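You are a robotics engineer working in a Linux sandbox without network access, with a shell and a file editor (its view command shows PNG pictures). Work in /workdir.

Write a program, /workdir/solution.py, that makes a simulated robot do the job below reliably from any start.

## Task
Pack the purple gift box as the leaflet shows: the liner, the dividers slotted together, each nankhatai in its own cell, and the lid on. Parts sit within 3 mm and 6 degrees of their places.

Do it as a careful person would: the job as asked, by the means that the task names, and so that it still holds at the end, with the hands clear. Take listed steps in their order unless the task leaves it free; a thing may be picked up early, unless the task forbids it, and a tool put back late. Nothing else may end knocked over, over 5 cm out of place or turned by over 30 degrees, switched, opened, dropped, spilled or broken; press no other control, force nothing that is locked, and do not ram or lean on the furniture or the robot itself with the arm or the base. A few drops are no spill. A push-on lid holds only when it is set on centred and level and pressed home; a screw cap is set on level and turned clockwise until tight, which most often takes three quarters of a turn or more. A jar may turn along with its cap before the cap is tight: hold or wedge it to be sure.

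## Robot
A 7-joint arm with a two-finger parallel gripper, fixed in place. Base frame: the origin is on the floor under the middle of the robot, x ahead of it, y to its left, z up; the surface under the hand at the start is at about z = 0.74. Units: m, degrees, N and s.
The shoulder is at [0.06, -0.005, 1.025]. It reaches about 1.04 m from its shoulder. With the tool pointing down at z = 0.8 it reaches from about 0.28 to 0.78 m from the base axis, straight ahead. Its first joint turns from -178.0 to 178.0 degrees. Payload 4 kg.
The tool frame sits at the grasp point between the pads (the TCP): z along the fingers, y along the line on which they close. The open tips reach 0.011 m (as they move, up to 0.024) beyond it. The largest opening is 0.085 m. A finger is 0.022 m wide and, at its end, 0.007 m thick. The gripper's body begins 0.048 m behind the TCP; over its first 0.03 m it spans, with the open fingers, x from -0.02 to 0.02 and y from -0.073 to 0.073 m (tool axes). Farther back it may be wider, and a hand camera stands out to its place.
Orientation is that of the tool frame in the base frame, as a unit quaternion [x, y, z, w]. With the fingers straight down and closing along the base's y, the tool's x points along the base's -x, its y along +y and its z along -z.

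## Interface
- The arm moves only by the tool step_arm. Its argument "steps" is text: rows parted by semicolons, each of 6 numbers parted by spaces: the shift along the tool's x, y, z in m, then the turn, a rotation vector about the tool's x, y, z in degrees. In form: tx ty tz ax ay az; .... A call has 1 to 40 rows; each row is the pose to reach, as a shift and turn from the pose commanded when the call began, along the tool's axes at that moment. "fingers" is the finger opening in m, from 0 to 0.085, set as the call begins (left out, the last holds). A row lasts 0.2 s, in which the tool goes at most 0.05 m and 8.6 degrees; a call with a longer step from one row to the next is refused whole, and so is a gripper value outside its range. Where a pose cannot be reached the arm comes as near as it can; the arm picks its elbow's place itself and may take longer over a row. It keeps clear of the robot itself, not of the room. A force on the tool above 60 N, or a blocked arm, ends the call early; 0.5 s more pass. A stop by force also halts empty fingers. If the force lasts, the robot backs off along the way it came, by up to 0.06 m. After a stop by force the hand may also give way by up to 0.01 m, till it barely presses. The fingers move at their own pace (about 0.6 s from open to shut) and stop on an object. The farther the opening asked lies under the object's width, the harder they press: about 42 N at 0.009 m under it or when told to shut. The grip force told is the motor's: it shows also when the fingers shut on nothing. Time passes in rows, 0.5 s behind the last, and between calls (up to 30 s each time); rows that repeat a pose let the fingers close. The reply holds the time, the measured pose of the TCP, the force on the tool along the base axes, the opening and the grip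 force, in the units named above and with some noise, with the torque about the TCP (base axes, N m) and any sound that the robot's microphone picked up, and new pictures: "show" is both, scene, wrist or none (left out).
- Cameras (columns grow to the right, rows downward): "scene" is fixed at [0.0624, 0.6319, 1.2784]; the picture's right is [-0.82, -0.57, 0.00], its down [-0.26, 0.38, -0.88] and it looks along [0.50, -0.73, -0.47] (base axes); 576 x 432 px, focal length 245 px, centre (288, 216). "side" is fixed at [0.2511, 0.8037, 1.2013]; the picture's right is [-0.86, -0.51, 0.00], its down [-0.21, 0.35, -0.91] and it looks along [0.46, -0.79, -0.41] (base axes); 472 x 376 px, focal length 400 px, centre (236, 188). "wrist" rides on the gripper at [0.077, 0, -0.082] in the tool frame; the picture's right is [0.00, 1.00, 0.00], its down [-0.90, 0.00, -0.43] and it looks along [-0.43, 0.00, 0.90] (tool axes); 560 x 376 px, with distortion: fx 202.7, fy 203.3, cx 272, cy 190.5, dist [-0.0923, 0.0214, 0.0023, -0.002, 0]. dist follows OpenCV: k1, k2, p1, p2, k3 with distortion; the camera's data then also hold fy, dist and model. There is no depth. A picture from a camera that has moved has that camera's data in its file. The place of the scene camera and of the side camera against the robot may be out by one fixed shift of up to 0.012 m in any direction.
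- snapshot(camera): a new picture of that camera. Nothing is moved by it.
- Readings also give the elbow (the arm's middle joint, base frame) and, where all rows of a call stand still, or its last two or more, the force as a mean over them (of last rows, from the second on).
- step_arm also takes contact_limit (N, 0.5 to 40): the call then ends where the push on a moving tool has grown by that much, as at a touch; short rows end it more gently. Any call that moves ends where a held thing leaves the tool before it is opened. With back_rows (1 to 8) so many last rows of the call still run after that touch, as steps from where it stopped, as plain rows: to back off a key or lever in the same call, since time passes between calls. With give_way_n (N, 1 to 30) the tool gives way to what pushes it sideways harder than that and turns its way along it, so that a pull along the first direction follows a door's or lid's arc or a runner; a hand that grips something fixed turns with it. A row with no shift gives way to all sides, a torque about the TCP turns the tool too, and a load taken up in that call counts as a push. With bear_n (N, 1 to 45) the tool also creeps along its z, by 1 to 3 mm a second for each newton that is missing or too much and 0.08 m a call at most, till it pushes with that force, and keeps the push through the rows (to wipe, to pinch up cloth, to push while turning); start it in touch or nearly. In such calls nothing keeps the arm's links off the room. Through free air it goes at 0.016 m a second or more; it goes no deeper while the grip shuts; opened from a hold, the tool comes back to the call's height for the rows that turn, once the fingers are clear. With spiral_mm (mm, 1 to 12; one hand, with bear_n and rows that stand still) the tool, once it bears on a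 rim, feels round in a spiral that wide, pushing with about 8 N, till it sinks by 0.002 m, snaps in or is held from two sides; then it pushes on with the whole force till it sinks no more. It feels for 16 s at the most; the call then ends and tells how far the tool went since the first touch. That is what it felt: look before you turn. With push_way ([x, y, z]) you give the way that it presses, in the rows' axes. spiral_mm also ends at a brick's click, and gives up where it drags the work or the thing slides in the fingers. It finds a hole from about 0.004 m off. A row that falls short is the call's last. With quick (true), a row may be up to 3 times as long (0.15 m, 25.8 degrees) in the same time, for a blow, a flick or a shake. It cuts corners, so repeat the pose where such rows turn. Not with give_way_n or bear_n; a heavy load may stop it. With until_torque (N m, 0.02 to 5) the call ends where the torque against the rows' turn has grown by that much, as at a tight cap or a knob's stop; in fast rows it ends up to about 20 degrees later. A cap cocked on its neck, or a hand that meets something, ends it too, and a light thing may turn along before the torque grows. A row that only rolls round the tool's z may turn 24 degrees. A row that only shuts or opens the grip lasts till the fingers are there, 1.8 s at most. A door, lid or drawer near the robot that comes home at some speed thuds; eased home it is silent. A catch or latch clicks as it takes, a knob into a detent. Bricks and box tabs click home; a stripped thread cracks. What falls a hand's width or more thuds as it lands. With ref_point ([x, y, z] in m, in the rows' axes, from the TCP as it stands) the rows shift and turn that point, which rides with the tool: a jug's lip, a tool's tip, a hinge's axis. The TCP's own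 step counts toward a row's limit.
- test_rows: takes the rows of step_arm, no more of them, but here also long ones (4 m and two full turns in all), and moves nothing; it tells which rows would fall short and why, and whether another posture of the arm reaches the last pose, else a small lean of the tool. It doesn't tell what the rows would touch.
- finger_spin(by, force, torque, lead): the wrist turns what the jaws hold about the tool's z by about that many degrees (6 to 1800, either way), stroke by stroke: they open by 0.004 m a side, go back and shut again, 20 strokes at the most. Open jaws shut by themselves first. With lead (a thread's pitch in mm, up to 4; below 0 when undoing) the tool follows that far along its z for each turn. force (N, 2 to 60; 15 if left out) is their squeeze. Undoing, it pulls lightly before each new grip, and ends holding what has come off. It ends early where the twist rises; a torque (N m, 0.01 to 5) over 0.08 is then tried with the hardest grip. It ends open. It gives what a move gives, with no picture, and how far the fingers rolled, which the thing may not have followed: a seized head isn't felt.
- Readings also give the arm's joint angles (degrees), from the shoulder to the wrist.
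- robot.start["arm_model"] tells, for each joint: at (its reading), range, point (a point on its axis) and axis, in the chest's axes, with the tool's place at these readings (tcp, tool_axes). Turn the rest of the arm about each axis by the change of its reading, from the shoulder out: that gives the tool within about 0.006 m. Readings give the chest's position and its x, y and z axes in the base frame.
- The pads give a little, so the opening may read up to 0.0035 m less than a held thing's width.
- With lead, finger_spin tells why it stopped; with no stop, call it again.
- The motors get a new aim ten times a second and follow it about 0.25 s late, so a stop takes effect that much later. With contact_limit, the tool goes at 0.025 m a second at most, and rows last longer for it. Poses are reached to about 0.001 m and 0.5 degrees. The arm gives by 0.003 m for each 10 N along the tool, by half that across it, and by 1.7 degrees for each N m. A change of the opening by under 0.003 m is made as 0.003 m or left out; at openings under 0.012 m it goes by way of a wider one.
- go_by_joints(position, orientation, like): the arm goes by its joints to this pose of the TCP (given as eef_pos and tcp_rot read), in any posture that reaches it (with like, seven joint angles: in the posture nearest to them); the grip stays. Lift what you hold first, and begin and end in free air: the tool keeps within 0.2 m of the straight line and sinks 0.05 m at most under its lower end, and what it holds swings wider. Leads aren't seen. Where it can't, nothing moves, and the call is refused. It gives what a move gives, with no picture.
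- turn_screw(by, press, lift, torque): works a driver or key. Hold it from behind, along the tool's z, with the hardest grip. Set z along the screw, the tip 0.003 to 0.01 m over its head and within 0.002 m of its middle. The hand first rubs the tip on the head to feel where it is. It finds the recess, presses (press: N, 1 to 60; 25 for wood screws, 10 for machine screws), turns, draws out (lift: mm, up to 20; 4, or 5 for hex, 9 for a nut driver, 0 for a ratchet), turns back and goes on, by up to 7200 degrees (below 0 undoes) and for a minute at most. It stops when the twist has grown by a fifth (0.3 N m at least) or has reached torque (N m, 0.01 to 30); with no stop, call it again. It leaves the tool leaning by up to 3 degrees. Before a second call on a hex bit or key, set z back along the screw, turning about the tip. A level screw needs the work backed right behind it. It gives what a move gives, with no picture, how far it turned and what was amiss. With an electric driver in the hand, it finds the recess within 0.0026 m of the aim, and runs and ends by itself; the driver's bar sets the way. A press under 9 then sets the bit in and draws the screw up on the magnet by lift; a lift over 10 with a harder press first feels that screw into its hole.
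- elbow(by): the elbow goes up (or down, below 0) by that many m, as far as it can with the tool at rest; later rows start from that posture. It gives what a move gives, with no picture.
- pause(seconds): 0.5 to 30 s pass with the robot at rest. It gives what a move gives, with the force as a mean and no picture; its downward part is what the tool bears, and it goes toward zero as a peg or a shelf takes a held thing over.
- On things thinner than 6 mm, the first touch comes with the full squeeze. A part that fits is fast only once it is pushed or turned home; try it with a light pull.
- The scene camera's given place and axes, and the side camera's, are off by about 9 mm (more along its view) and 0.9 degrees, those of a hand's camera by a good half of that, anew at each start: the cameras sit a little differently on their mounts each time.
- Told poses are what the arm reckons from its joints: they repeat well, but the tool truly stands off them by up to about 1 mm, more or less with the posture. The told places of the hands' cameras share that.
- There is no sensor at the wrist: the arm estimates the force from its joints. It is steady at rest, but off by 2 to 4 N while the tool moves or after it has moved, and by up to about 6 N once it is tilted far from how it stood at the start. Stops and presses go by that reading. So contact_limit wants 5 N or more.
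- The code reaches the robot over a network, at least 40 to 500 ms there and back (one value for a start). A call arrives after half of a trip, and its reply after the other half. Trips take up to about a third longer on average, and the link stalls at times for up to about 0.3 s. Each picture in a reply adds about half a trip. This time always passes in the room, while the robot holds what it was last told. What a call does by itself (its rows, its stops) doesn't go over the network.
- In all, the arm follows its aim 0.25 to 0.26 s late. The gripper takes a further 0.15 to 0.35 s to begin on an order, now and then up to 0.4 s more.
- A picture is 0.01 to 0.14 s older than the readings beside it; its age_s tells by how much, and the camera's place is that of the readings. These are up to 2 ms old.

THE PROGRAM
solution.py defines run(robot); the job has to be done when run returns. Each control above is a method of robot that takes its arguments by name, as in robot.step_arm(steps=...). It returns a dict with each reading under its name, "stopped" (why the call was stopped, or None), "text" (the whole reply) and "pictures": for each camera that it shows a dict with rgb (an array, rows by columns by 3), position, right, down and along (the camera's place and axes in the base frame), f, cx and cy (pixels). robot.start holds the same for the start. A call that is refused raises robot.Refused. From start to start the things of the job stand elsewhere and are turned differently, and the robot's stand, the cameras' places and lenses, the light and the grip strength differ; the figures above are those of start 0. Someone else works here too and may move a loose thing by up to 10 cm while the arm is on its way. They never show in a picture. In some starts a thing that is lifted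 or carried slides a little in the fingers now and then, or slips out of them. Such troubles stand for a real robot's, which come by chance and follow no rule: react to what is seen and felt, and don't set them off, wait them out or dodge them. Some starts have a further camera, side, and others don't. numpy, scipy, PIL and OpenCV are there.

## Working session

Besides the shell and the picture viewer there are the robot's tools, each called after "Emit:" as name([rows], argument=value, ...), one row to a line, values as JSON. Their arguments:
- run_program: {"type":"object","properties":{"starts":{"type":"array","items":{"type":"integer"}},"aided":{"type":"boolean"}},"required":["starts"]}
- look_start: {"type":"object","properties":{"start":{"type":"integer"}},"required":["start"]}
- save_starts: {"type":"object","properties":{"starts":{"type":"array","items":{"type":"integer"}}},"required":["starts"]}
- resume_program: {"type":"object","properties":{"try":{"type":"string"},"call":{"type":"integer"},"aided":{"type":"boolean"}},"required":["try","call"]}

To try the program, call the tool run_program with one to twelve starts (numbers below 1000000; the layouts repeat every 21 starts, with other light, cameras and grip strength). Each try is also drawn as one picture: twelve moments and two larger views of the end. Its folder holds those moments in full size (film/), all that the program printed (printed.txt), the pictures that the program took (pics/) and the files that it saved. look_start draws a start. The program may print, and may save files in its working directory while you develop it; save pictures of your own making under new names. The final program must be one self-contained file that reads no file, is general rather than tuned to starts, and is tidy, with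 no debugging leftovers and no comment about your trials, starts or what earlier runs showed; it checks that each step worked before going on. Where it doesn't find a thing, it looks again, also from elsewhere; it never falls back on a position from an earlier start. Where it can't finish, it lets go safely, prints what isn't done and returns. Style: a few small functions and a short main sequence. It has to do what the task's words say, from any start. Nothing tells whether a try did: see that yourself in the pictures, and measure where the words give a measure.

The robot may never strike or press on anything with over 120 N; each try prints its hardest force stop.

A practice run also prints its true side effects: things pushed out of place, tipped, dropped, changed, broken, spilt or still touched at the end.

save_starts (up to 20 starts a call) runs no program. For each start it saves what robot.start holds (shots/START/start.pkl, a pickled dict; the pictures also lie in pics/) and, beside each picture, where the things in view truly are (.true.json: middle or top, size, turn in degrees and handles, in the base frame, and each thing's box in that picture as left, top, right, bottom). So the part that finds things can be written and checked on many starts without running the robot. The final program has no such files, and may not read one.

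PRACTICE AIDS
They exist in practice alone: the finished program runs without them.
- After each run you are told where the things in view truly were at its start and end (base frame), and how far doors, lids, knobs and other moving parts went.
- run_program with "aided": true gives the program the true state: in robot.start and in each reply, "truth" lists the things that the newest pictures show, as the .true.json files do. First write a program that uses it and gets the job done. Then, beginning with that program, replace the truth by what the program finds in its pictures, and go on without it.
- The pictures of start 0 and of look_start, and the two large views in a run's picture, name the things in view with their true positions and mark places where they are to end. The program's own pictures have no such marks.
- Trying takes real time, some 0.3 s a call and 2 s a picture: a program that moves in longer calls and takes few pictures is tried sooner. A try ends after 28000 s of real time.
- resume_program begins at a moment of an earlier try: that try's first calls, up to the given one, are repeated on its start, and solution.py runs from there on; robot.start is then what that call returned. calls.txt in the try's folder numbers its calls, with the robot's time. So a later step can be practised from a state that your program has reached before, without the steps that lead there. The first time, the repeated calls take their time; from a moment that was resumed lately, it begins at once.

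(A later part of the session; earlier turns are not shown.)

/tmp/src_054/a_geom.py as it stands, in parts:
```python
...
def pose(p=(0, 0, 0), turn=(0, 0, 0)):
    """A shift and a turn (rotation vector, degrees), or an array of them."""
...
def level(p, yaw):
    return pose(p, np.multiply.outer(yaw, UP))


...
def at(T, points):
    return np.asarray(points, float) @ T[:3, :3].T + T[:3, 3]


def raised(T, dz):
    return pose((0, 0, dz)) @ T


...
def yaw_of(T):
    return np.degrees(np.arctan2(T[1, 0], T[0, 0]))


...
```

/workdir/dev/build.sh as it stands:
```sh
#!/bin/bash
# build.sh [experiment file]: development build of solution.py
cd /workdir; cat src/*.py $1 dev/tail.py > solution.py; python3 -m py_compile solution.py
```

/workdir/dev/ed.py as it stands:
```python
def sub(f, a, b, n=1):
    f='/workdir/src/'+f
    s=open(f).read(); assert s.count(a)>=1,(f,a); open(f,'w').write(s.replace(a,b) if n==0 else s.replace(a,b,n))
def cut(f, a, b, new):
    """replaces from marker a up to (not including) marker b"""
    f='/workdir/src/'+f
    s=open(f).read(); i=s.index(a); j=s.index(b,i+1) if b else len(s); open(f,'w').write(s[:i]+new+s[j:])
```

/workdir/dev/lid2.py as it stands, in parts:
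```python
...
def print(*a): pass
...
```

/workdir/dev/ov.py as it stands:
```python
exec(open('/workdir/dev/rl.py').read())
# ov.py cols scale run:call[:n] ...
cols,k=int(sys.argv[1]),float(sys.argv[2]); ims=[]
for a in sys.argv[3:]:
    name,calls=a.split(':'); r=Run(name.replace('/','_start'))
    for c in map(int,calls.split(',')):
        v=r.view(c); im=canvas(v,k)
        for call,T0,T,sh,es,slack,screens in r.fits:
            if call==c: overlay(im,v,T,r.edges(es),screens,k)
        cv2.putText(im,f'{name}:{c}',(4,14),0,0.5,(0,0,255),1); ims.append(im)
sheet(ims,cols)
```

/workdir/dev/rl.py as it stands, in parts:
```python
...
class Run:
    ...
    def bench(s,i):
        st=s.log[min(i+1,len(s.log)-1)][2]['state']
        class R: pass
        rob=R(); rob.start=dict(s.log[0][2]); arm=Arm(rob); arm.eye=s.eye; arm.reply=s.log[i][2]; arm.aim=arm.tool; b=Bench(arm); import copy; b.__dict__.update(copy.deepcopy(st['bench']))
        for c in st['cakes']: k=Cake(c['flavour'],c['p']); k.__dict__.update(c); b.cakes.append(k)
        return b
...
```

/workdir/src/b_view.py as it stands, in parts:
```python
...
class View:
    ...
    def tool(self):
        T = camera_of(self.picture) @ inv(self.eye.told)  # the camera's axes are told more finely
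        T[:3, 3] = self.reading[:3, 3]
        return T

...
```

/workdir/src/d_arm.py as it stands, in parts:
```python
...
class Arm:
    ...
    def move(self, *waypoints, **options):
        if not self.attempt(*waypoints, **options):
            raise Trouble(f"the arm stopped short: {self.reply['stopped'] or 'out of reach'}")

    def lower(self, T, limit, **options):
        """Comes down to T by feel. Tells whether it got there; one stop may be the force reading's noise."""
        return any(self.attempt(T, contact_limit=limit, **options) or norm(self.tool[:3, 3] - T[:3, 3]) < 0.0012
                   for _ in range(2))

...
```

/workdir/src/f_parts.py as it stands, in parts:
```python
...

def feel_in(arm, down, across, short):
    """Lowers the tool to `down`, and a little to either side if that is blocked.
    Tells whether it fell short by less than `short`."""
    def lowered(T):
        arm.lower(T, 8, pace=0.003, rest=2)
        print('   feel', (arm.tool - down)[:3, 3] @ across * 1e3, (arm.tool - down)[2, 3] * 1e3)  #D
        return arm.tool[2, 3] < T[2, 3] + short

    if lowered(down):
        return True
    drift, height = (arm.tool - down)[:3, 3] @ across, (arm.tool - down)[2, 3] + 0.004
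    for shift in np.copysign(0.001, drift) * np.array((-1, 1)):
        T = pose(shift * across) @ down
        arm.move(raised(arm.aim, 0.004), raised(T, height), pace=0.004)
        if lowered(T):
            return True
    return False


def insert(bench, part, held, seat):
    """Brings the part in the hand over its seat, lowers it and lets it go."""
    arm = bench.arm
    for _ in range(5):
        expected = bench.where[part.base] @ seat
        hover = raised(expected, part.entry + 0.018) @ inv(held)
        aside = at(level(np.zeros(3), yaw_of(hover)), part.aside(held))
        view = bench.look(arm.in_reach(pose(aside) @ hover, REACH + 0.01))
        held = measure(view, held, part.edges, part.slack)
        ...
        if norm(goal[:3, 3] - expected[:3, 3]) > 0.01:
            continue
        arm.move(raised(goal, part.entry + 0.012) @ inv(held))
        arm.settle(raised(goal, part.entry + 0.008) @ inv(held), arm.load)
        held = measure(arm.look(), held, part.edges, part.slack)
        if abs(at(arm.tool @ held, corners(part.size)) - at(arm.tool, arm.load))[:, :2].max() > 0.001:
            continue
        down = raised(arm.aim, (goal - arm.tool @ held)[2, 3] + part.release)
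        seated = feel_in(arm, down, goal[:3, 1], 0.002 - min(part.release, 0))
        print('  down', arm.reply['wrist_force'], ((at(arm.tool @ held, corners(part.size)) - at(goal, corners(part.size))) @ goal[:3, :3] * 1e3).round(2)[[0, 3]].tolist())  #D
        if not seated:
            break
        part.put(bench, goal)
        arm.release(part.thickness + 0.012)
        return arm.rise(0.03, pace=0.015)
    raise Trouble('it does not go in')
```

```bash
cd /workdir; python3 dev/ov.py 3 0.95 052/191:36,39 052/422:68,71,106,109 043/193:54,57 041/174:53 2>&1 | tail -3; grep -B9 "^\[38\]   down" runs/052_start191/notes.txt | cut -c1-150;  grep -B9 "^\[108\]   down" runs/052_start422/notes.txt | cut -c1-150
```

```text
[30]    gap 0.002 32.3
[30]    held 1.00 [ 0.108 -0.028 -0.   ] [ 0.    -0.    -0.199]
[32]    held 1.00 [-0.     0.074  0.006] [-0.     0.     0.066]
[32]    find liner 0.55
[32]    track liner 0.54 [-0.395 -0.795  0.   ] -0.01 0.0
[35]    settle 1 [[-0.38, 0.32], [-0.38, 0.32], [-0.37, 0.33], [-0.37, 0.33]]
[36]    held 1.00 [ 0.    -0.028  0.034] [ 0.    -0.    -0.031]
[37]    STOP stopped in row 10: the force on the tool changed by as much as was asked; the commanded pose now lies on the row's line, as far along as 
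[38]    STOP stopped in row 4: the force on the tool changed by as much as was asked; the commanded pose now lies on the row's line, as far along as t
[38]   down [0.7, -0.4, 1.9] [[0.3, -0.76, 11.03], [0.29, -0.95, 12.19]]
[97]    take long divider 1.00 [-1.427 -0.008  0.   ] [0.498 0.108 0.746] 134.51818600537345
[100]    gap 0.0019 25.9
[100]    held 1.00 [0.116 0.04  0.   ] [0.    0.    0.141]
[102]    held 1.00 [ 0.    -0.036  0.292] [ 0.   -0.    0.02]
[102]    track liner 1.00 [-0.619  0.136 -0.   ] -0.01 0.0
[105]    settle 1 [[0.02, 0.05], [0.02, 0.05], [-0.27, -0.21], [-0.26, -0.21]]
[106]    held 1.00 [ 0.     0.023 -0.009] [ 0.   -0.    0.02]
[107]    STOP stopped in row 10: the force on the tool changed by as much as was asked; the commanded pose now lies on the row's line, as far along as
[108]    STOP stopped in row 4: the force on the tool changed by as much as was asked; the commanded pose now lies on the row's line, as far along as 
[108]   down [-2.3, -0.6, 2.2] [[0.6, -0.44, 11.79], [0.59, 0.16, 12.91]]
```

View /workdir/v/a.png

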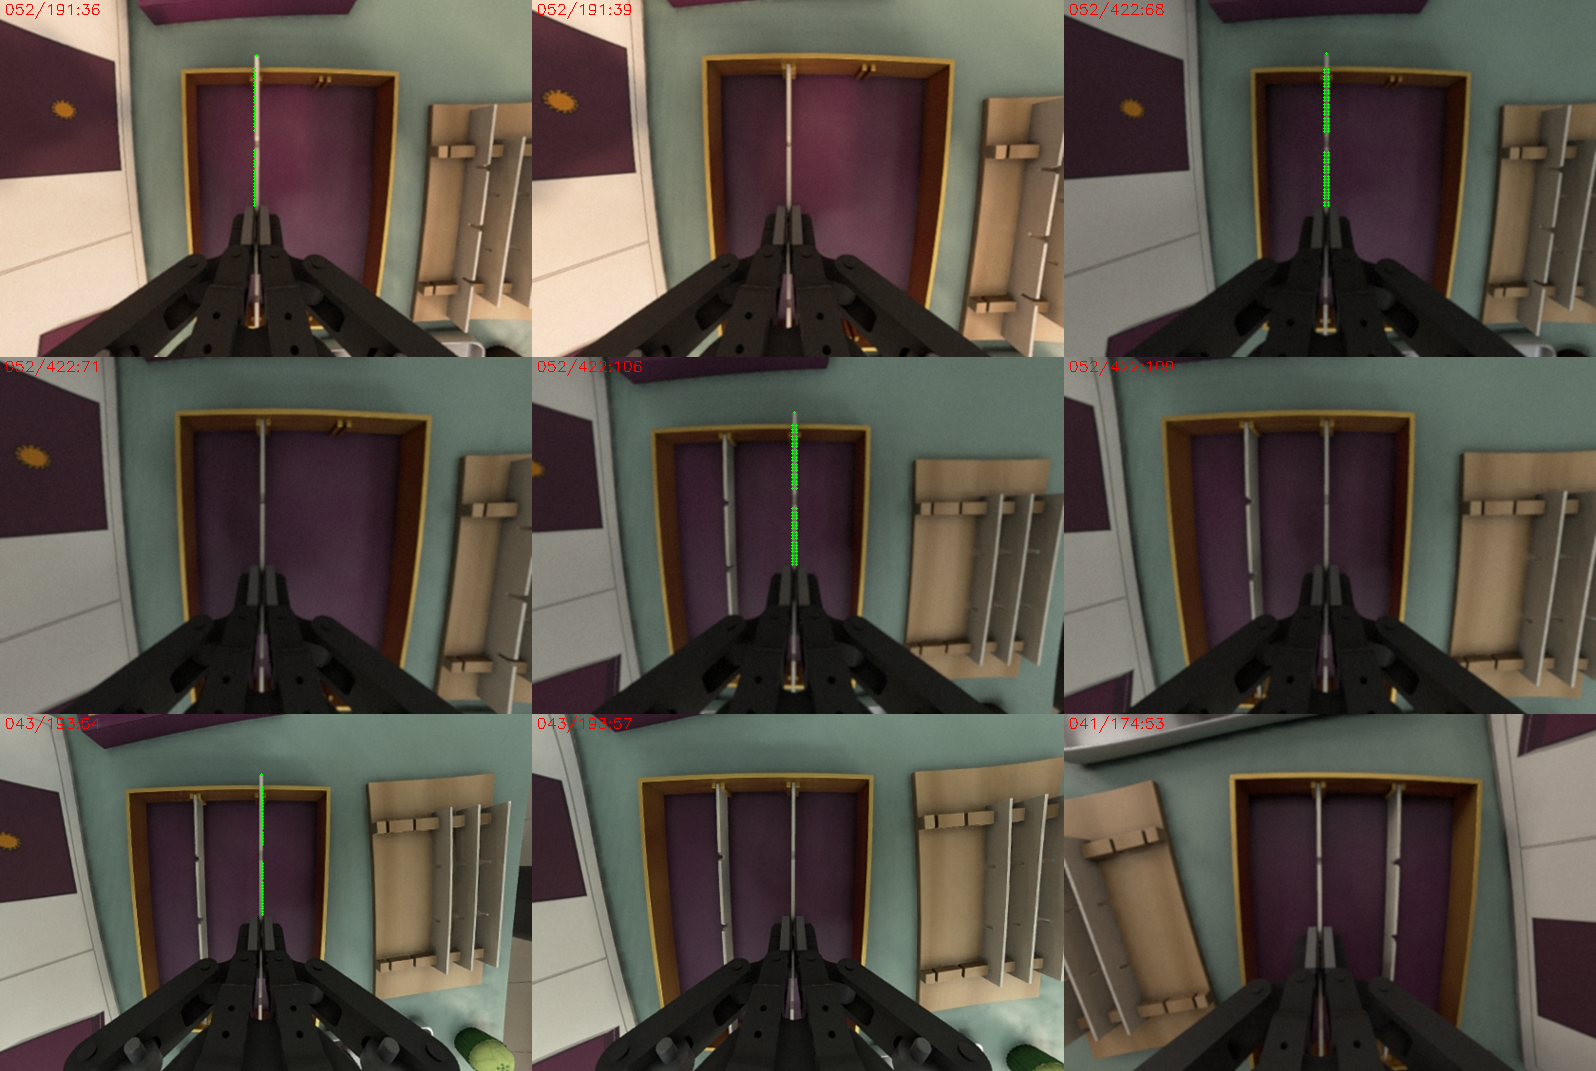

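```bash
cd /workdir; python3 - <<'E'
exec(open('/workdir/dev/ed.py').read())
sub('f_parts.py','feel_in(arm, down, goal[:3, 1], 0.002','feel_in(arm, down, 0.002')
cut('f_parts.py','def feel_in(','def insert(','''def feel_in(arm, down, short):
    """Lowers the tool to `down`; if the load catches on a rim, a little farther ahead and then farther back.
    Tells whether it fell short by less than `short`."""
    for ahead in (0, 0.0014, -0.0014):
        T = pose(at(level(np.zeros(3), yaw_of(down)), (ahead, 0, 0))) @ down
        if ahead:
            arm.move(raised(T, (arm.tool - T)[2, 3] + 0.002), pace=0.004)
        arm.lower(T, 8, pace=0.003, rest=2)
        print('   feel', (arm.tool - down)[:3, 3] @ level(np.zeros(3), yaw_of(down))[:3, 0] * 1e3, (arm.tool - down)[2, 3] * 1e3)  #D
        if arm.tool[2, 3] < T[2, 3] + short:
            return True
    return False


''')
E
cat > dev/e16.py <<'E'
_feel = feel_in
_insert = insert
def insert(bench, part, held, seat):
    if isinstance(part, Divider):
        rng = np.random.default_rng(int(abs(bench.arm.tool[0, 3] * 1e6)))
        x = rng.choice([-1, 1]) * rng.uniform(0.0004, 0.0015)
        print('BIAS', '%.2f' % (x * 1e3))
        seat = seat @ pose((x * np.sign(held[0, 0]), 0, 0))
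    return _insert(bench, part, held, seat)
_steps = leaflet_steps
def leaflet_steps(): return _steps()[:6]
E
dev/build.sh dev/e16.py
```

```text
(no output)
```

Emit:
run_program(starts=[311,308,422,191,174,193,309,310])

```text
start 311: the program ran to its end; ended at 430 s after 178 calls; force stops 0; side effects: none; picture: runs/059_start311/film.png
truly, at the start (base frame, m): gift box middle [0.638, 0.032, 0.748], turned -101.0 degrees; gold liner middle [0.471, -0.233, 0.752], turned -98.0 degrees; long divider middle [0.502, 0.052, 0.755], turned -87.0 degrees; long divider middle [0.476, 0.05, 0.755], turned -87.0 degrees; short divider middle [0.45, 0.049, 0.755], turned -87.0 degrees; short divider middle [0.424, 0.047, 0.755], turned -87.0 degrees; short divider middle [0.398, 0.045, 0.755], turned -87.0 degrees; pistachio nankhatai middle [0.484, 0.38, 0.758], turned -90.0 degrees; pistachio nankhatai middle [0.56, 0.535, 0.754], turned -81.0 degrees; pistachio nankhatai middle [0.484, 0.491, 0.754], turned 120.0 degrees; pistachio nankhatai middle [0.483, 0.24, 0.758], turned -174.0 degrees; rose nankhatai middle [0.484, 0.31, 0.758], turned -90.0 degrees; rose nankhatai middle [0.552, 0.31, 0.758], turned -90.0 degrees; rose nankhatai middle [0.609, 0.351, 0.758], turned -4.0 degrees; rose nankhatai middle [0.691, 0.251, 0.758], turned -179.0 degrees; cocoa nankhatai middle [0.393, 0.251, 0.754], turned -115.0 degrees
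truly, at the end (base frame, m): gift box middle [0.638, 0.033, 0.748], turned -101.0 degrees; gold liner middle [0.637, 0.033, 0.756], turned -101.0 degrees; long divider middle [0.663, 0.028, 0.753], turned -100.0 degrees; long divider middle [0.611, 0.037, 0.753], turned -100.0 degrees; short divider middle [0.638, 0.033, 0.753], turned 170.0 degrees; short divider middle [0.628, -0.018, 0.753], turned 170.0 degrees; short divider middle [0.646, 0.084, 0.753], turned 170.0 degrees; pistachio nankhatai middle [0.484, 0.38, 0.758], turned -90.0 degrees; pistachio nankhatai middle [0.56, 0.535, 0.754], turned -81.0 degrees; pistachio nankhatai middle [0.484, 0.491, 0.754], turned 120.0 degrees; pistachio nankhatai middle [0.483, 0.24, 0.758], turned -174.0 degrees; rose nankhatai middle [0.484, 0.31, 0.758], turned -90.0 degrees; rose nankhatai middle [0.552, 0.31, 0.758], turned -90.0 degrees; rose nankhatai middle [0.609, 0.351, 0.758], turned -4.0 degrees; rose nankhatai middle [0.691, 0.251, 0.758], turned -179.0 degrees; cocoa nankhatai middle [0.393, 0.251, 0.754], turned -115.0 degrees

start 308: the program ran to its end; ended at 343 s after 153 calls; force stops 0; side effects: none; picture: runs/059_start308/film.png
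truly, at the start (base frame, m): gift box middle [0.767, -0.005, 0.748], turned -47.0 degrees; gold liner middle [0.854, -0.344, 0.752], turned -47.0 degrees; long divider middle [0.694, -0.12, 0.755], turned -46.0 degrees; long divider middle [0.675, -0.139, 0.755], turned -46.0 degrees; short divider middle [0.656, -0.157, 0.755], turned -46.0 degrees; short divider middle [0.638, -0.175, 0.755], turned -46.0 degrees; short divider middle [0.619, -0.193, 0.755], turned -46.0 degrees; pistachio nankhatai middle [0.396, 0.231, 0.754], turned 119.0 degrees; pistachio nankhatai middle [0.489, -0.057, 0.754], turned 75.0 degrees; pistachio nankhatai middle [0.398, 0.025, 0.754], turned -158.0 degrees; pistachio nankhatai middle [0.537, 0.252, 0.758], turned -31.0 degrees; rose nankhatai middle [0.426, 0.122, 0.758], turned 75.0 degrees; rose nankhatai middle [0.525, 0.115, 0.758], turned -45.0 degrees; rose nankhatai middle [0.352, 0.167, 0.754], turned -74.0 degrees; rose nankhatai middle [0.621, 0.211, 0.758], turned -45.0 degrees; cocoa nankhatai middle [0.549, 0.03, 0.758], turned -122.0 degrees
truly, at the end (base frame, m): gift box middle [0.767, -0.005, 0.748], turned -47.0 degrees; gold liner middle [0.766, -0.005, 0.756], turned -47.0 degrees; long divider middle [0.785, 0.012, 0.753], turned -47.0 degrees; long divider middle [0.747, -0.023, 0.753], turned -47.0 degrees; short divider middle [0.766, -0.005, 0.753], turned 43.0 degrees; short divider middle [0.802, -0.043, 0.753], turned 43.0 degrees; short divider middle [0.731, 0.033, 0.753], turned 43.0 degrees; pistachio nankhatai middle [0.396, 0.231, 0.754], turned 119.0 degrees; pistachio nankhatai middle [0.489, -0.057, 0.754], turned 75.0 degrees; pistachio nankhatai middle [0.398, 0.025, 0.754],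 turned -158.0 degrees; pistachio nankhatai middle [0.537, 0.252, 0.758], turned -31.0 degrees; rose nankhatai middle [0.426, 0.122, 0.758], turned 75.0 degrees; rose nankhatai middle [0.525, 0.115, 0.758], turned -45.0 degrees; rose nankhatai middle [0.352, 0.167, 0.754], turned -74.0 degrees; rose nankhatai middle [0.621, 0.211, 0.758], turned -45.0 degrees; cocoa nankhatai middle [0.549, 0.03, 0.758], turned -122.0 degrees

start 422: the program ran to its end; ended at 228 s after 116 calls; force stops 0; side effects: none; picture: runs/059_start422/film.png
truly, at the start (base frame, m): gift box middle [0.634, 0.21, 0.748], turned -47.0 degrees; gold liner middle [0.724, -0.12, 0.752], turned -41.0 degrees; long divider middle [0.517, 0.126, 0.755], turned -46.0 degrees; long divider middle [0.498, 0.108, 0.755], turned -46.0 degrees; short divider middle [0.479, 0.09, 0.755], turned -46.0 degrees; short divider middle [0.461, 0.072, 0.755], turned -46.0 degrees; short divider middle [0.442, 0.053, 0.755], turned -46.0 degrees; pistachio nankhatai middle [0.243, 0.466, 0.754], turned -84.0 degrees; pistachio nankhatai middle [0.499, 0.525, 0.754], turned -54.0 degrees; pistachio nankhatai middle [0.28, 0.311, 0.758], turned 81.0 degrees; pistachio nankhatai middle [0.546, 0.369, 0.758], turned -10.0 degrees; rose nankhatai middle [0.335, 0.279, 0.758], turned -45.0 degrees; rose nankhatai middle [0.383, 0.327, 0.758], turned -45.0 degrees; rose nankhatai middle [0.473, 0.415, 0.758], turned -170.0 degrees; rose nankhatai middle [0.356, 0.397, 0.758], turned 3.0 degrees; cocoa nankhatai middle [0.26, 0.21, 0.754], turned -155.0 degrees
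truly, at the end (base frame, m): gift box middle [0.635, 0.21, 0.748], turned -47.0 degrees; gold liner middle [0.635, 0.21, 0.756], turned -48.0 degrees; long divider middle [0.654, 0.228, 0.753], turned -48.0 degrees; long divider middle [0.616, 0.193, 0.753], turned -48.0 degrees; short divider middle [0.635, 0.211, 0.753], turned 42.0 degrees; short divider middle [0.67, 0.172, 0.753], turned 43.0 degrees; short divider middle [0.6, 0.249, 0.753], turned 43.0 degrees; pistachio nankhatai middle [0.243, 0.466, 0.754], turned -84.0 degrees; pistachio nankhatai middle [0.499, 0.525, 0.754], turned -54.0 degrees; pistachio nankhatai middle [0.28, 0.311, 0.758], turned 81.0 degrees; pistachio nankhatai middle [0.546, 0.369, 0.758], turned -10.0 degrees; rose nankhatai middle [0.335, 0.279, 0.758], turned -45.0 degrees; rose nankhatai middle [0.383, 0.327, 0.758], turned -45.0 degrees; rose nankhatai middle [0.473, 0.415, 0.758], turned -170.0 degrees; rose nankhatai middle [0.356, 0.397, 0.758], turned 3.0 degrees; cocoa nankhatai middle [0.26, 0.21, 0.754], turned -155.0 degrees

start 191: the program ran to its end; ended at 412 s after 164 calls; force stops 0; side effects: none; picture: runs/059_start191/film.png
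truly, at the start (base frame, m): gift box middle [0.634, 0.21, 0.748], turned -47.0 degrees; gold liner middle [0.724, -0.12, 0.752], turned -41.0 degrees; long divider middle [0.517, 0.126, 0.755], turned -46.0 degrees; long divider middle [0.498, 0.108, 0.755], turned -46.0 degrees; short divider middle [0.479, 0.09, 0.755], turned -46.0 degrees; short divider middle [0.461, 0.072, 0.755], turned -46.0 degrees; short divider middle [0.442, 0.053, 0.755], turned -46.0 degrees; pistachio nankhatai middle [0.243, 0.466, 0.754], turned -84.0 degrees; pistachio nankhatai middle [0.499, 0.525, 0.754], turned -54.0 degrees; pistachio nankhatai middle [0.28, 0.311, 0.758], turned 81.0 degrees; pistachio nankhatai middle [0.546, 0.369, 0.758], turned -10.0 degrees; rose nankhatai middle [0.335, 0.279, 0.758], turned -45.0 degrees; rose nankhatai middle [0.383, 0.327, 0.758], turned -45.0 degrees; rose nankhatai middle [0.473, 0.415, 0.758], turned -170.0 degrees; rose nankhatai middle [0.356, 0.397, 0.758], turned 3.0 degrees; cocoa nankhatai middle [0.26, 0.21, 0.754], turned -155.0 degrees
truly, at the end (base frame, m): gift box middle [0.632, 0.208, 0.748], turned -48.0 degrees; gold liner middle [0.632, 0.207, 0.756], turned -48.0 degrees; long divider middle [0.651, 0.224, 0.753], turned -48.0 degrees; long divider middle [0.613, 0.189, 0.753], turned -48.0 degrees; short divider middle [0.631, 0.207, 0.753], turned 42.0 degrees; short divider middle [0.666, 0.168, 0.753], turned 42.0 degrees; short divider middle [0.598, 0.246, 0.753], turned 42.0 degrees; pistachio nankhatai middle [0.243, 0.466, 0.754], turned -84.0 degrees; pistachio nankhatai middle [0.499, 0.525, 0.754], turned -54.0 degrees; pistachio nankhatai middle [0.28, 0.311, 0.758], turned 81.0 degrees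; pistachio nankhatai middle [0.546, 0.369, 0.758], turned -10.0 degrees; rose nankhatai middle [0.335, 0.279, 0.758], turned -45.0 degrees; rose nankhatai middle [0.383, 0.327, 0.758], turned -45.0 degrees; rose nankhatai middle [0.473, 0.415, 0.758], turned -170.0 degrees; rose nankhatai middle [0.356, 0.397, 0.758], turned 3.0 degrees; cocoa nankhatai middle [0.26, 0.21, 0.754], turned -155.0 degrees

start 174: the program ran to its end; ended at 384 s after 168 calls; force stops 0; side effects: none; picture: runs/059_start174/film.png
truly, at the start (base frame, m): gift box middle [0.689, -0.064, 0.748], turned -100.0 degrees; gold liner middle [0.52, -0.328, 0.752], turned -82.0 degrees; long divider middle [0.554, -0.031, 0.755], turned -89.0 degrees; long divider middle [0.528, -0.032, 0.755], turned -89.0 degrees; short divider middle [0.502, -0.032, 0.755], turned -89.0 degrees; short divider middle [0.476, -0.033, 0.755], turned -89.0 degrees; short divider middle [0.45, -0.033, 0.755], turned -89.0 degrees; pistachio nankhatai middle [0.596, 0.42, 0.754], turned 90.0 degrees; pistachio nankhatai middle [0.43, 0.189, 0.754], turned -116.0 degrees; pistachio nankhatai middle [0.635, 0.275, 0.758], turned 71.0 degrees; pistachio nankhatai middle [0.926, 0.267, 0.754], turned 113.0 degrees; rose nankhatai middle [0.52, 0.172, 0.758], turned 6.0 degrees; rose nankhatai middle [0.602, 0.21, 0.758], turned -90.0 degrees; rose nankhatai middle [0.67, 0.21, 0.758], turned -90.0 degrees; rose nankhatai middle [0.456, 0.323, 0.754], turned -133.0 degrees; cocoa nankhatai middle [0.74, 0.251, 0.758], turned 12.0 degrees
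truly, at the end (base frame, m): gift box middle [0.687, -0.064, 0.748], turned -101.0 degrees; gold liner middle [0.687, -0.063, 0.756], turned -101.0 degrees; long divider middle [0.713, -0.068, 0.753], turned 80.0 degrees; long divider middle [0.661, -0.059, 0.753], turned 80.0 degrees; short divider middle [0.687, -0.064, 0.753], turned -11.0 degrees; short divider middle [0.678, -0.115, 0.753], turned -10.0 degrees; short divider middle [0.696, -0.012, 0.753], turned -10.0 degrees; pistachio nankhatai middle [0.596, 0.42, 0.754], turned 90.0 degrees; pistachio nankhatai middle [0.43, 0.189, 0.754], turned -116.0 degrees; pistachio nankhatai middle [0.635, 0.275, 0.758], turned 71.0 degrees; pistachio nankhatai middle [0.926, 0.267, 0.754], turned 113.0 degrees; rose nankhatai middle [0.52, 0.172, 0.758], turned 6.0 degrees; rose nankhatai middle [0.602, 0.21, 0.758], turned -90.0 degrees; rose nankhatai middle [0.67, 0.21, 0.758], turned -90.0 degrees; rose nankhatai middle [0.456, 0.323, 0.754], turned -133.0 degrees; cocoa nankhatai middle [0.74, 0.251, 0.758], turned 12.0 degrees

start 193: the program ran to its end; ended at 486 s after 218 calls; force stops 0; side effects: none; picture: runs/059_start193/film.png
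truly, at the start (base frame, m): gift box middle [0.647, -0.092, 0.748], turned -95.0 degrees; gold liner middle [0.455, -0.398, 0.752], turned -88.0 degrees; long divider middle [0.503, -0.093, 0.755], turned -89.0 degrees; long divider middle [0.477, -0.093, 0.755], turned -89.0 degrees; short divider middle [0.451, -0.093, 0.755], turned -89.0 degrees; short divider middle [0.425, -0.094, 0.755], turned -89.0 degrees; short divider middle [0.399, -0.094, 0.755], turned -89.0 degrees; pistachio nankhatai middle [0.388, 0.09, 0.754], turned -96.0 degrees; pistachio nankhatai middle [0.491, 0.192, 0.758], turned -67.0 degrees; pistachio nankhatai middle [0.474, 0.292, 0.754], turned -31.0 degrees; pistachio nankhatai middle [0.675, 0.237, 0.758], turned -76.0 degrees; rose nankhatai middle [0.415, 0.194, 0.754], turned 169.0 degrees; rose nankhatai middle [0.552, 0.16, 0.758], turned -90.0 degrees; rose nankhatai middle [0.54, 0.36, 0.754], turned 99.0 degrees; rose nankhatai middle [0.877, 0.29, 0.754], turned -49.0 degrees; cocoa nankhatai middle [0.48, 0.11, 0.758], turned -4.0 degrees
truly, at the end (base frame, m): gift box middle [0.644, -0.088, 0.748], turned -96.0 degrees; gold liner middle [0.643, -0.088, 0.756], turned -96.0 degrees; long divider middle [0.669, -0.09, 0.753], turned -96.0 degrees; long divider middle [0.617, -0.085, 0.753], turned -96.0 degrees; short divider middle [0.643, -0.087, 0.753], turned -6.0 degrees; short divider middle [0.638, -0.14, 0.753], turned -6.0 degrees; short divider middle [0.648, -0.036, 0.753], turned -6.0 degrees; pistachio nankhatai middle [0.388, 0.09, 0.754], turned -96.0 degrees; pistachio nankhatai middle [0.491, 0.192, 0.758], turned -67.0 degrees; pistachio nankhatai middle [0.474, 0.292, 0.754], turned -31.0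 degrees; pistachio nankhatai middle [0.675, 0.237, 0.758], turned -76.0 degrees; rose nankhatai middle [0.415, 0.194, 0.754], turned 169.0 degrees; rose nankhatai middle [0.552, 0.16, 0.758], turned -90.0 degrees; rose nankhatai middle [0.54, 0.36, 0.754], turned 99.0 degrees; rose nankhatai middle [0.877, 0.29, 0.754], turned -49.0 degrees; cocoa nankhatai middle [0.48, 0.11, 0.758], turned -4.0 degrees

start 309: the program ran to its end; ended at 867 s after 330 calls; force stops 0; side effects: none; picture: runs/059_start309/film.png
truly, at the start (base frame, m): gift box middle [0.7, -0.093, 0.748], turned -93.0 degrees; gold liner middle [0.507, -0.402, 0.752], turned -87.0 degrees; long divider middle [0.556, -0.113, 0.755], turned -93.0 degrees; long divider middle [0.53, -0.112, 0.755], turned -93.0 degrees; short divider middle [0.504, -0.11, 0.755], turned -93.0 degrees; short divider middle [0.478, -0.109, 0.755], turned -93.0 degrees; short divider middle [0.452, -0.107, 0.755], turned -93.0 degrees; pistachio nankhatai middle [0.519, 0.323, 0.754], turned 88.0 degrees; pistachio nankhatai middle [0.653, 0.221, 0.758], turned -75.0 degrees; pistachio nankhatai middle [0.811, 0.262, 0.754], turned 70.0 degrees; pistachio nankhatai middle [0.618, 0.337, 0.754], turned 137.0 degrees; rose nankhatai middle [0.536, 0.079, 0.758], turned 105.0 degrees; rose nankhatai middle [0.602, 0.16, 0.758], turned -90.0 degrees; rose nankhatai middle [0.45, 0.079, 0.754], turned 76.0 degrees; rose nankhatai middle [0.738, 0.16, 0.758], turned -90.0 degrees; cocoa nankhatai middle [0.446, 0.175, 0.754], turned -173.0 degrees
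truly, at the end (base frame, m): gift box middle [0.69, -0.093, 0.748], turned -95.0 degrees; gold liner middle [0.69, -0.093, 0.756], turned -95.0 degrees; long divider middle [0.716, -0.095, 0.753], turned -95.0 degrees; long divider middle [0.664, -0.091, 0.753], turned -95.0 degrees; short divider middle [0.69, -0.093, 0.753], turned -5.0 degrees; short divider middle [0.685, -0.145, 0.753], turned -5.0 degrees; short divider middle [0.695, -0.041, 0.753], turned 175.0 degrees; pistachio nankhatai middle [0.519, 0.323, 0.754], turned 88.0 degrees; pistachio nankhatai middle [0.653, 0.221, 0.758], turned -75.0 degrees; pistachio nankhatai middle [0.811, 0.262, 0.754], turned 70.0 degrees; pistachio nankhatai middle [0.618, 0.337, 0.754], turned 137.0 degrees; rose nankhatai middle [0.536, 0.079, 0.758], turned 105.0 degrees; rose nankhatai middle [0.602, 0.16, 0.758], turned -90.0 degrees; rose nankhatai middle [0.45, 0.079, 0.754], turned 76.0 degrees; rose nankhatai middle [0.738, 0.16, 0.758], turned -90.0 degrees; cocoa nankhatai middle [0.446, 0.175, 0.754], turned -173.0 degrees

start 310: the program ran to its end; ended at 298 s after 143 calls; force stops 0; side effects: none; picture: runs/059_start310/film.png
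truly, at the start (base frame, m): gift box middle [0.695, -0.11, 0.748], turned -98.0 degrees; gold liner middle [0.515, -0.401, 0.752], turned -90.0 degrees; long divider middle [0.556, -0.098, 0.755], turned -90.0 degrees; long divider middle [0.53, -0.098, 0.755], turned -90.0 degrees; short divider middle [0.504, -0.098, 0.755], turned -90.0 degrees; short divider middle [0.478, -0.098, 0.755], turned -90.0 degrees; short divider middle [0.452, -0.098, 0.755], turned -90.0 degrees; pistachio nankhatai middle [0.534, 0.23, 0.758], turned -90.0 degrees; pistachio nankhatai middle [0.58, 0.091, 0.758], turned 153.0 degrees; pistachio nankhatai middle [0.67, 0.23, 0.758], turned -90.0 degrees; pistachio nankhatai middle [0.75, 0.145, 0.758], turned -43.0 degrees; rose nankhatai middle [0.534, 0.16, 0.758], turned -90.0 degrees; rose nankhatai middle [0.602, 0.16, 0.758], turned -90.0 degrees; rose nankhatai middle [0.735, 0.237, 0.758], turned 127.0 degrees; rose nankhatai middle [0.448, 0.151, 0.754], turned -21.0 degrees; cocoa nankhatai middle [0.674, 0.115, 0.758], turned -81.0 degrees
truly, at the end (base frame, m): gift box middle [0.697, -0.11, 0.748], turned -98.0 degrees; gold liner middle [0.696, -0.11, 0.756], turned -98.0 degrees; long divider middle [0.722, -0.115, 0.753], turned -98.0 degrees; long divider middle [0.671, -0.107, 0.753], turned -98.0 degrees; short divider middle [0.697, -0.111, 0.753], turned -8.0 degrees; short divider middle [0.69, -0.162, 0.753], turned -8.0 degrees; short divider middle [0.703, -0.059, 0.753], turned -8.0 degrees; pistachio nankhatai middle [0.534, 0.23, 0.758], turned -90.0 degrees; pistachio nankhatai middle [0.58, 0.091, 0.758], turned 153.0 degrees; pistachio nankhatai middle [0.67, 0.23, 0.758], turned -90.0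 degrees; pistachio nankhatai middle [0.75, 0.145, 0.758], turned -43.0 degrees; rose nankhatai middle [0.534, 0.16, 0.758], turned -90.0 degrees; rose nankhatai middle [0.602, 0.16, 0.758], turned -90.0 degrees; rose nankhatai middle [0.735, 0.237, 0.758], turned 127.0 degrees; rose nankhatai middle [0.448, 0.151, 0.754], turned -21.0 degrees; cocoa nankhatai middle [0.674, 0.115, 0.758], turned -81.0 degrees
```

```bash
cd /workdir; ls; cat /tmp/f.py; python3 /tmp/f.py 059
```

```text
__pycache__
dev
pics
runs
shots
show.py
solution.py
src
start0
v
import glob,re,sys
for d in sorted(glob.glob('/workdir/runs/%s*'%sys.argv[1])):
    print('##',d[14:],end='')
    for l in open(d+'/notes.txt'):
        if '==' in l: print('\n',l.split('== ')[1][:6].strip(),end=' ')
        if 'BIAS' in l: print('B',l.split('BIAS')[1].strip(),end=' | ')
        if ' feel ' in l: v=l.split('feel')[1].split(); print('(%.1f %.1f)'%(float(v[0]),float(v[1])),end=' ')
        if 'TROUBLE' in l: print('T:',l.split(':')[1].strip(),end=' ')
        if 'placed' in l: print('P',l.split('placed')[1].strip(),end=' ')
    print()
## 059_start174
 liner (0.2 -0.2) 
 long d B 0.56 | (0.1 -0.4) P 1.00 [0.49  0.118 1.177] 
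 long d B -0.89 | (-0.2 11.1) (1.6 -0.2) P 1.00 [0.662 0.253 1.149] 
 short B 0.95 | (0.1 -0.3) P 1.00 [0.628 1.063 0.442] 
 short B 1.30 | (1.1 6.2) (2.9 4.1) (-0.0 2.6) T: it does not go in P 0.10 [7.506 3.854 0.013] B 1.24 | (1.3 3.9) (2.2 2.9) (-1.1 2.6) T: it does not go in P 0.00 [0. 0. 0.] B 0.78 | (0.1 -0.2) P 1.00 [0.641 0.131 0.581] 
 short B 1.04 | (0.9 3.5) (2.4 2.5) (-1.1 2.0) P 1.00 [0.524 1.819 0.577] 
## 059_start191
 liner T: it is no longer where it was (0.7 -0.3) 
 long d B 0.64 | (-0.2 0.3) P 1.00 [0.241 0.137 0.622] 
 long d B 0.66 | (0.1 -0.2) P 1.00 [0.279 0.858 0.002] 
 short B 0.74 | (-0.4 0.0) P 1.00 [0.205 0.576 0.145] 
 short T: it slipped out of the fingers P 0.00 [1.512 2.027 0.002] B -0.97 | (0.4 12.3) (1.9 2.7) (-0.9 2.6) T: it does not go in P 0.07 [11.718 12.267  0.01 ] B 1.36 | (-0.1 0.3) P 1.00 [0.442 0.272 0.273] 
 short B -0.69 | (0.5 2.1) (2.0 1.9) P 1.00 [0.399 0.184 0.331] 
## 059_start193
 liner (-0.1 -0.4) 
 long d B -1.25 | (0.2 11.7) (0.6 1.5) P 1.00 [0.654 0.3   0.957] 
 long d B 1.35 | (-0.2 19.2) (1.5 11.6) (-1.7 11.6) T: it does not go in P 0.06 [5.656 5.903 1.019] B 0.54 | (0.1 0.4) P 1.00 [0.196 0.159 0.98 ] 
 short B -1.48 | (0.9 2.4) (2.2 2.2) (-0.5 2.2) T: it does not go in P 0.00 [0.249 0.03  0.632] B -0.62 | (0.1 0.1) P 1.00 [0.144 0.608 0.332] 
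 short B 1.44 | (0.5 12.4) (2.4 12.5) (0.1 2.8) T: it does not go in P 0.00 [0.079 0.018 1.093] B -0.48 | (0.1 0.0) P 1.00 [0.193 0.515 0.438] 
 short B 1.37 | (0.8 12.3) (2.4 12.6) (0.1 2.7) T: it does not go in P 0.03 [4.873 3.232 2.659] B -1.28 | (-0.3 -0.1) P 1.00 [0.365 1.027 0.106] 
## 059_start308
 liner (-0.4 0.1) 
 long d B -1.05 | (-0.2 11.4) (0.8 -0.1) P 1.00 [0.263 0.331 1.483] 
 long d B 0.80 | (0.1 -0.2) P 1.00 [0.271 0.319 1.305] 
 short B -0.44 | (0.0 0.0) P 1.00 [0.549 0.668 0.562] 
 short B 0.83 | T: it slipped out of the fingers P 0.03 [7.222 9.962 1.633] B 0.98 | (0.5 5.9) (1.6 2.2) (-1.3 1.7) P 1.00 [0.449 0.905 0.466] 
 short B -1.25 | (0.5 11.6) (1.7 1.6) P 1.00 [0.297 0.239 0.39 ] 
## 059_start309
 liner (0.3 -0.6) 
 long d B -0.96 | (0.0 12.1) (1.6 0.7) P 1.00 [0.679 0.328 1.589] 
 long d B 0.78 | (0.1 -0.5) P 1.00 [0.618 0.345 1.378] 
 short B 0.66 | (0.5 10.1) (0.9 10.5) (0.1 3.2) T: it does not go in P 0.19 [4.683 6.833 0.006] B -1.40 | T: it slipped out of the fingers P 0.13 [4.022 2.734 0.   ] T: it slipped out of the fingers P 0.05 [4.378 1.875 0.006] B -1.40 | (0.9 12.8) (2.1 2.4) (-0.6 1.8) P 1.00 [0.313 0.696 0.383] 
 short B 1.05 | T: it slipped out of the fingers P 0.10 [3.779 7.559 0.   ] B 1.10 | (0.6 11.9) (2.2 9.0) (0.0 2.5) T: it does not go in P 0.14 [ 0.317 10.694  0.546] B -1.44 | (1.2 12.0) (2.6 3.0) (-0.7 2.2) T: it does not go in P 0.10 [5.729 4.42  0.004] B -0.63 | (0.2 -0.3) P 1.00 [0.023 0.433 0.175] 
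 short T: it slipped out of the fingers P 0.14 [5.005 7.897 0.006] B 1.10 | (-0.4 -0.4) P 1.00 [0.527 0.811 0.313] 
## 059_start310
 liner T: it is no longer where it was (0.3 -0.0) 
 long d B 1.04 | (-0.1 11.1) (1.3 11.1) (-0.9 0.6) P 1.00 [0.112 0.312 0.779] 
 long d B 1.13 | (-0.2 11.0) (1.0 11.0) (-1.3 0.2) P 1.00 [0.545 0.819 0.914] 
 short B -1.16 | (0.5 12.2) (1.3 0.4) P 1.00 [0.068 0.363 0.745] 
 short B 1.21 | (0.5 10.7) (2.2 11.9) (-1.4 0.3) P 1.00 [0.249 0.558 0.388] 
 short B 1.22 | (1.1 11.4) (2.7 11.6) (-1.0 0.5) P 1.00 [0.364 0.318 0.027] 
## 059_start311
 liner (-0.0 0.0) 
 long d B -0.61 | (-0.1 11.8) (1.4 -0.4) P 1.00 [0.316 0.039 1.143] 
 long d B 1.08 | (-0.4 0.3) P 1.00 [0.437 0.633 0.437] 
 short B 1.32 | T: it slipped out of the fingers P 0.07 [4.634 3.008 1.581] B -1.14 | (0.1 0.5) P 1.00 [0.1   0.712 0.411] 
 short B -0.54 | (-0.5 0.5) P 1.00 [0.403 0.171 0.151] 
 short B 1.29 | (0.7 11.3) (2.6 11.5) (-0.5 2.1) T: it does not go in P 0.02 [5.739 6.    2.177] B -1.22 | (0.4 0.5) P 1.00 [0.324 0.188 0.657] 
## 059_start422
 liner (0.1 -0.2) 
 long d B 1.39 | (-0.4 11.7) (1.5 11.9) (-0.9 0.1) P 1.00 [0.547 0.713 0.717] 
 long d B -1.30 | (-0.0 11.4) (1.1 1.3) P 1.00 [0.223 0.944 0.002] 
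 short B 1.05 | (-0.1 -0.2) P 1.00 [0.994 0.348 0.396] 
 short B -0.77 | (0.3 -0.4) P 1.00 [1.356 1.391 0.282] 
 short B 0.57 | (0.1 0.1) P 1.00 [0.547 1.158 0.42 ] 
```

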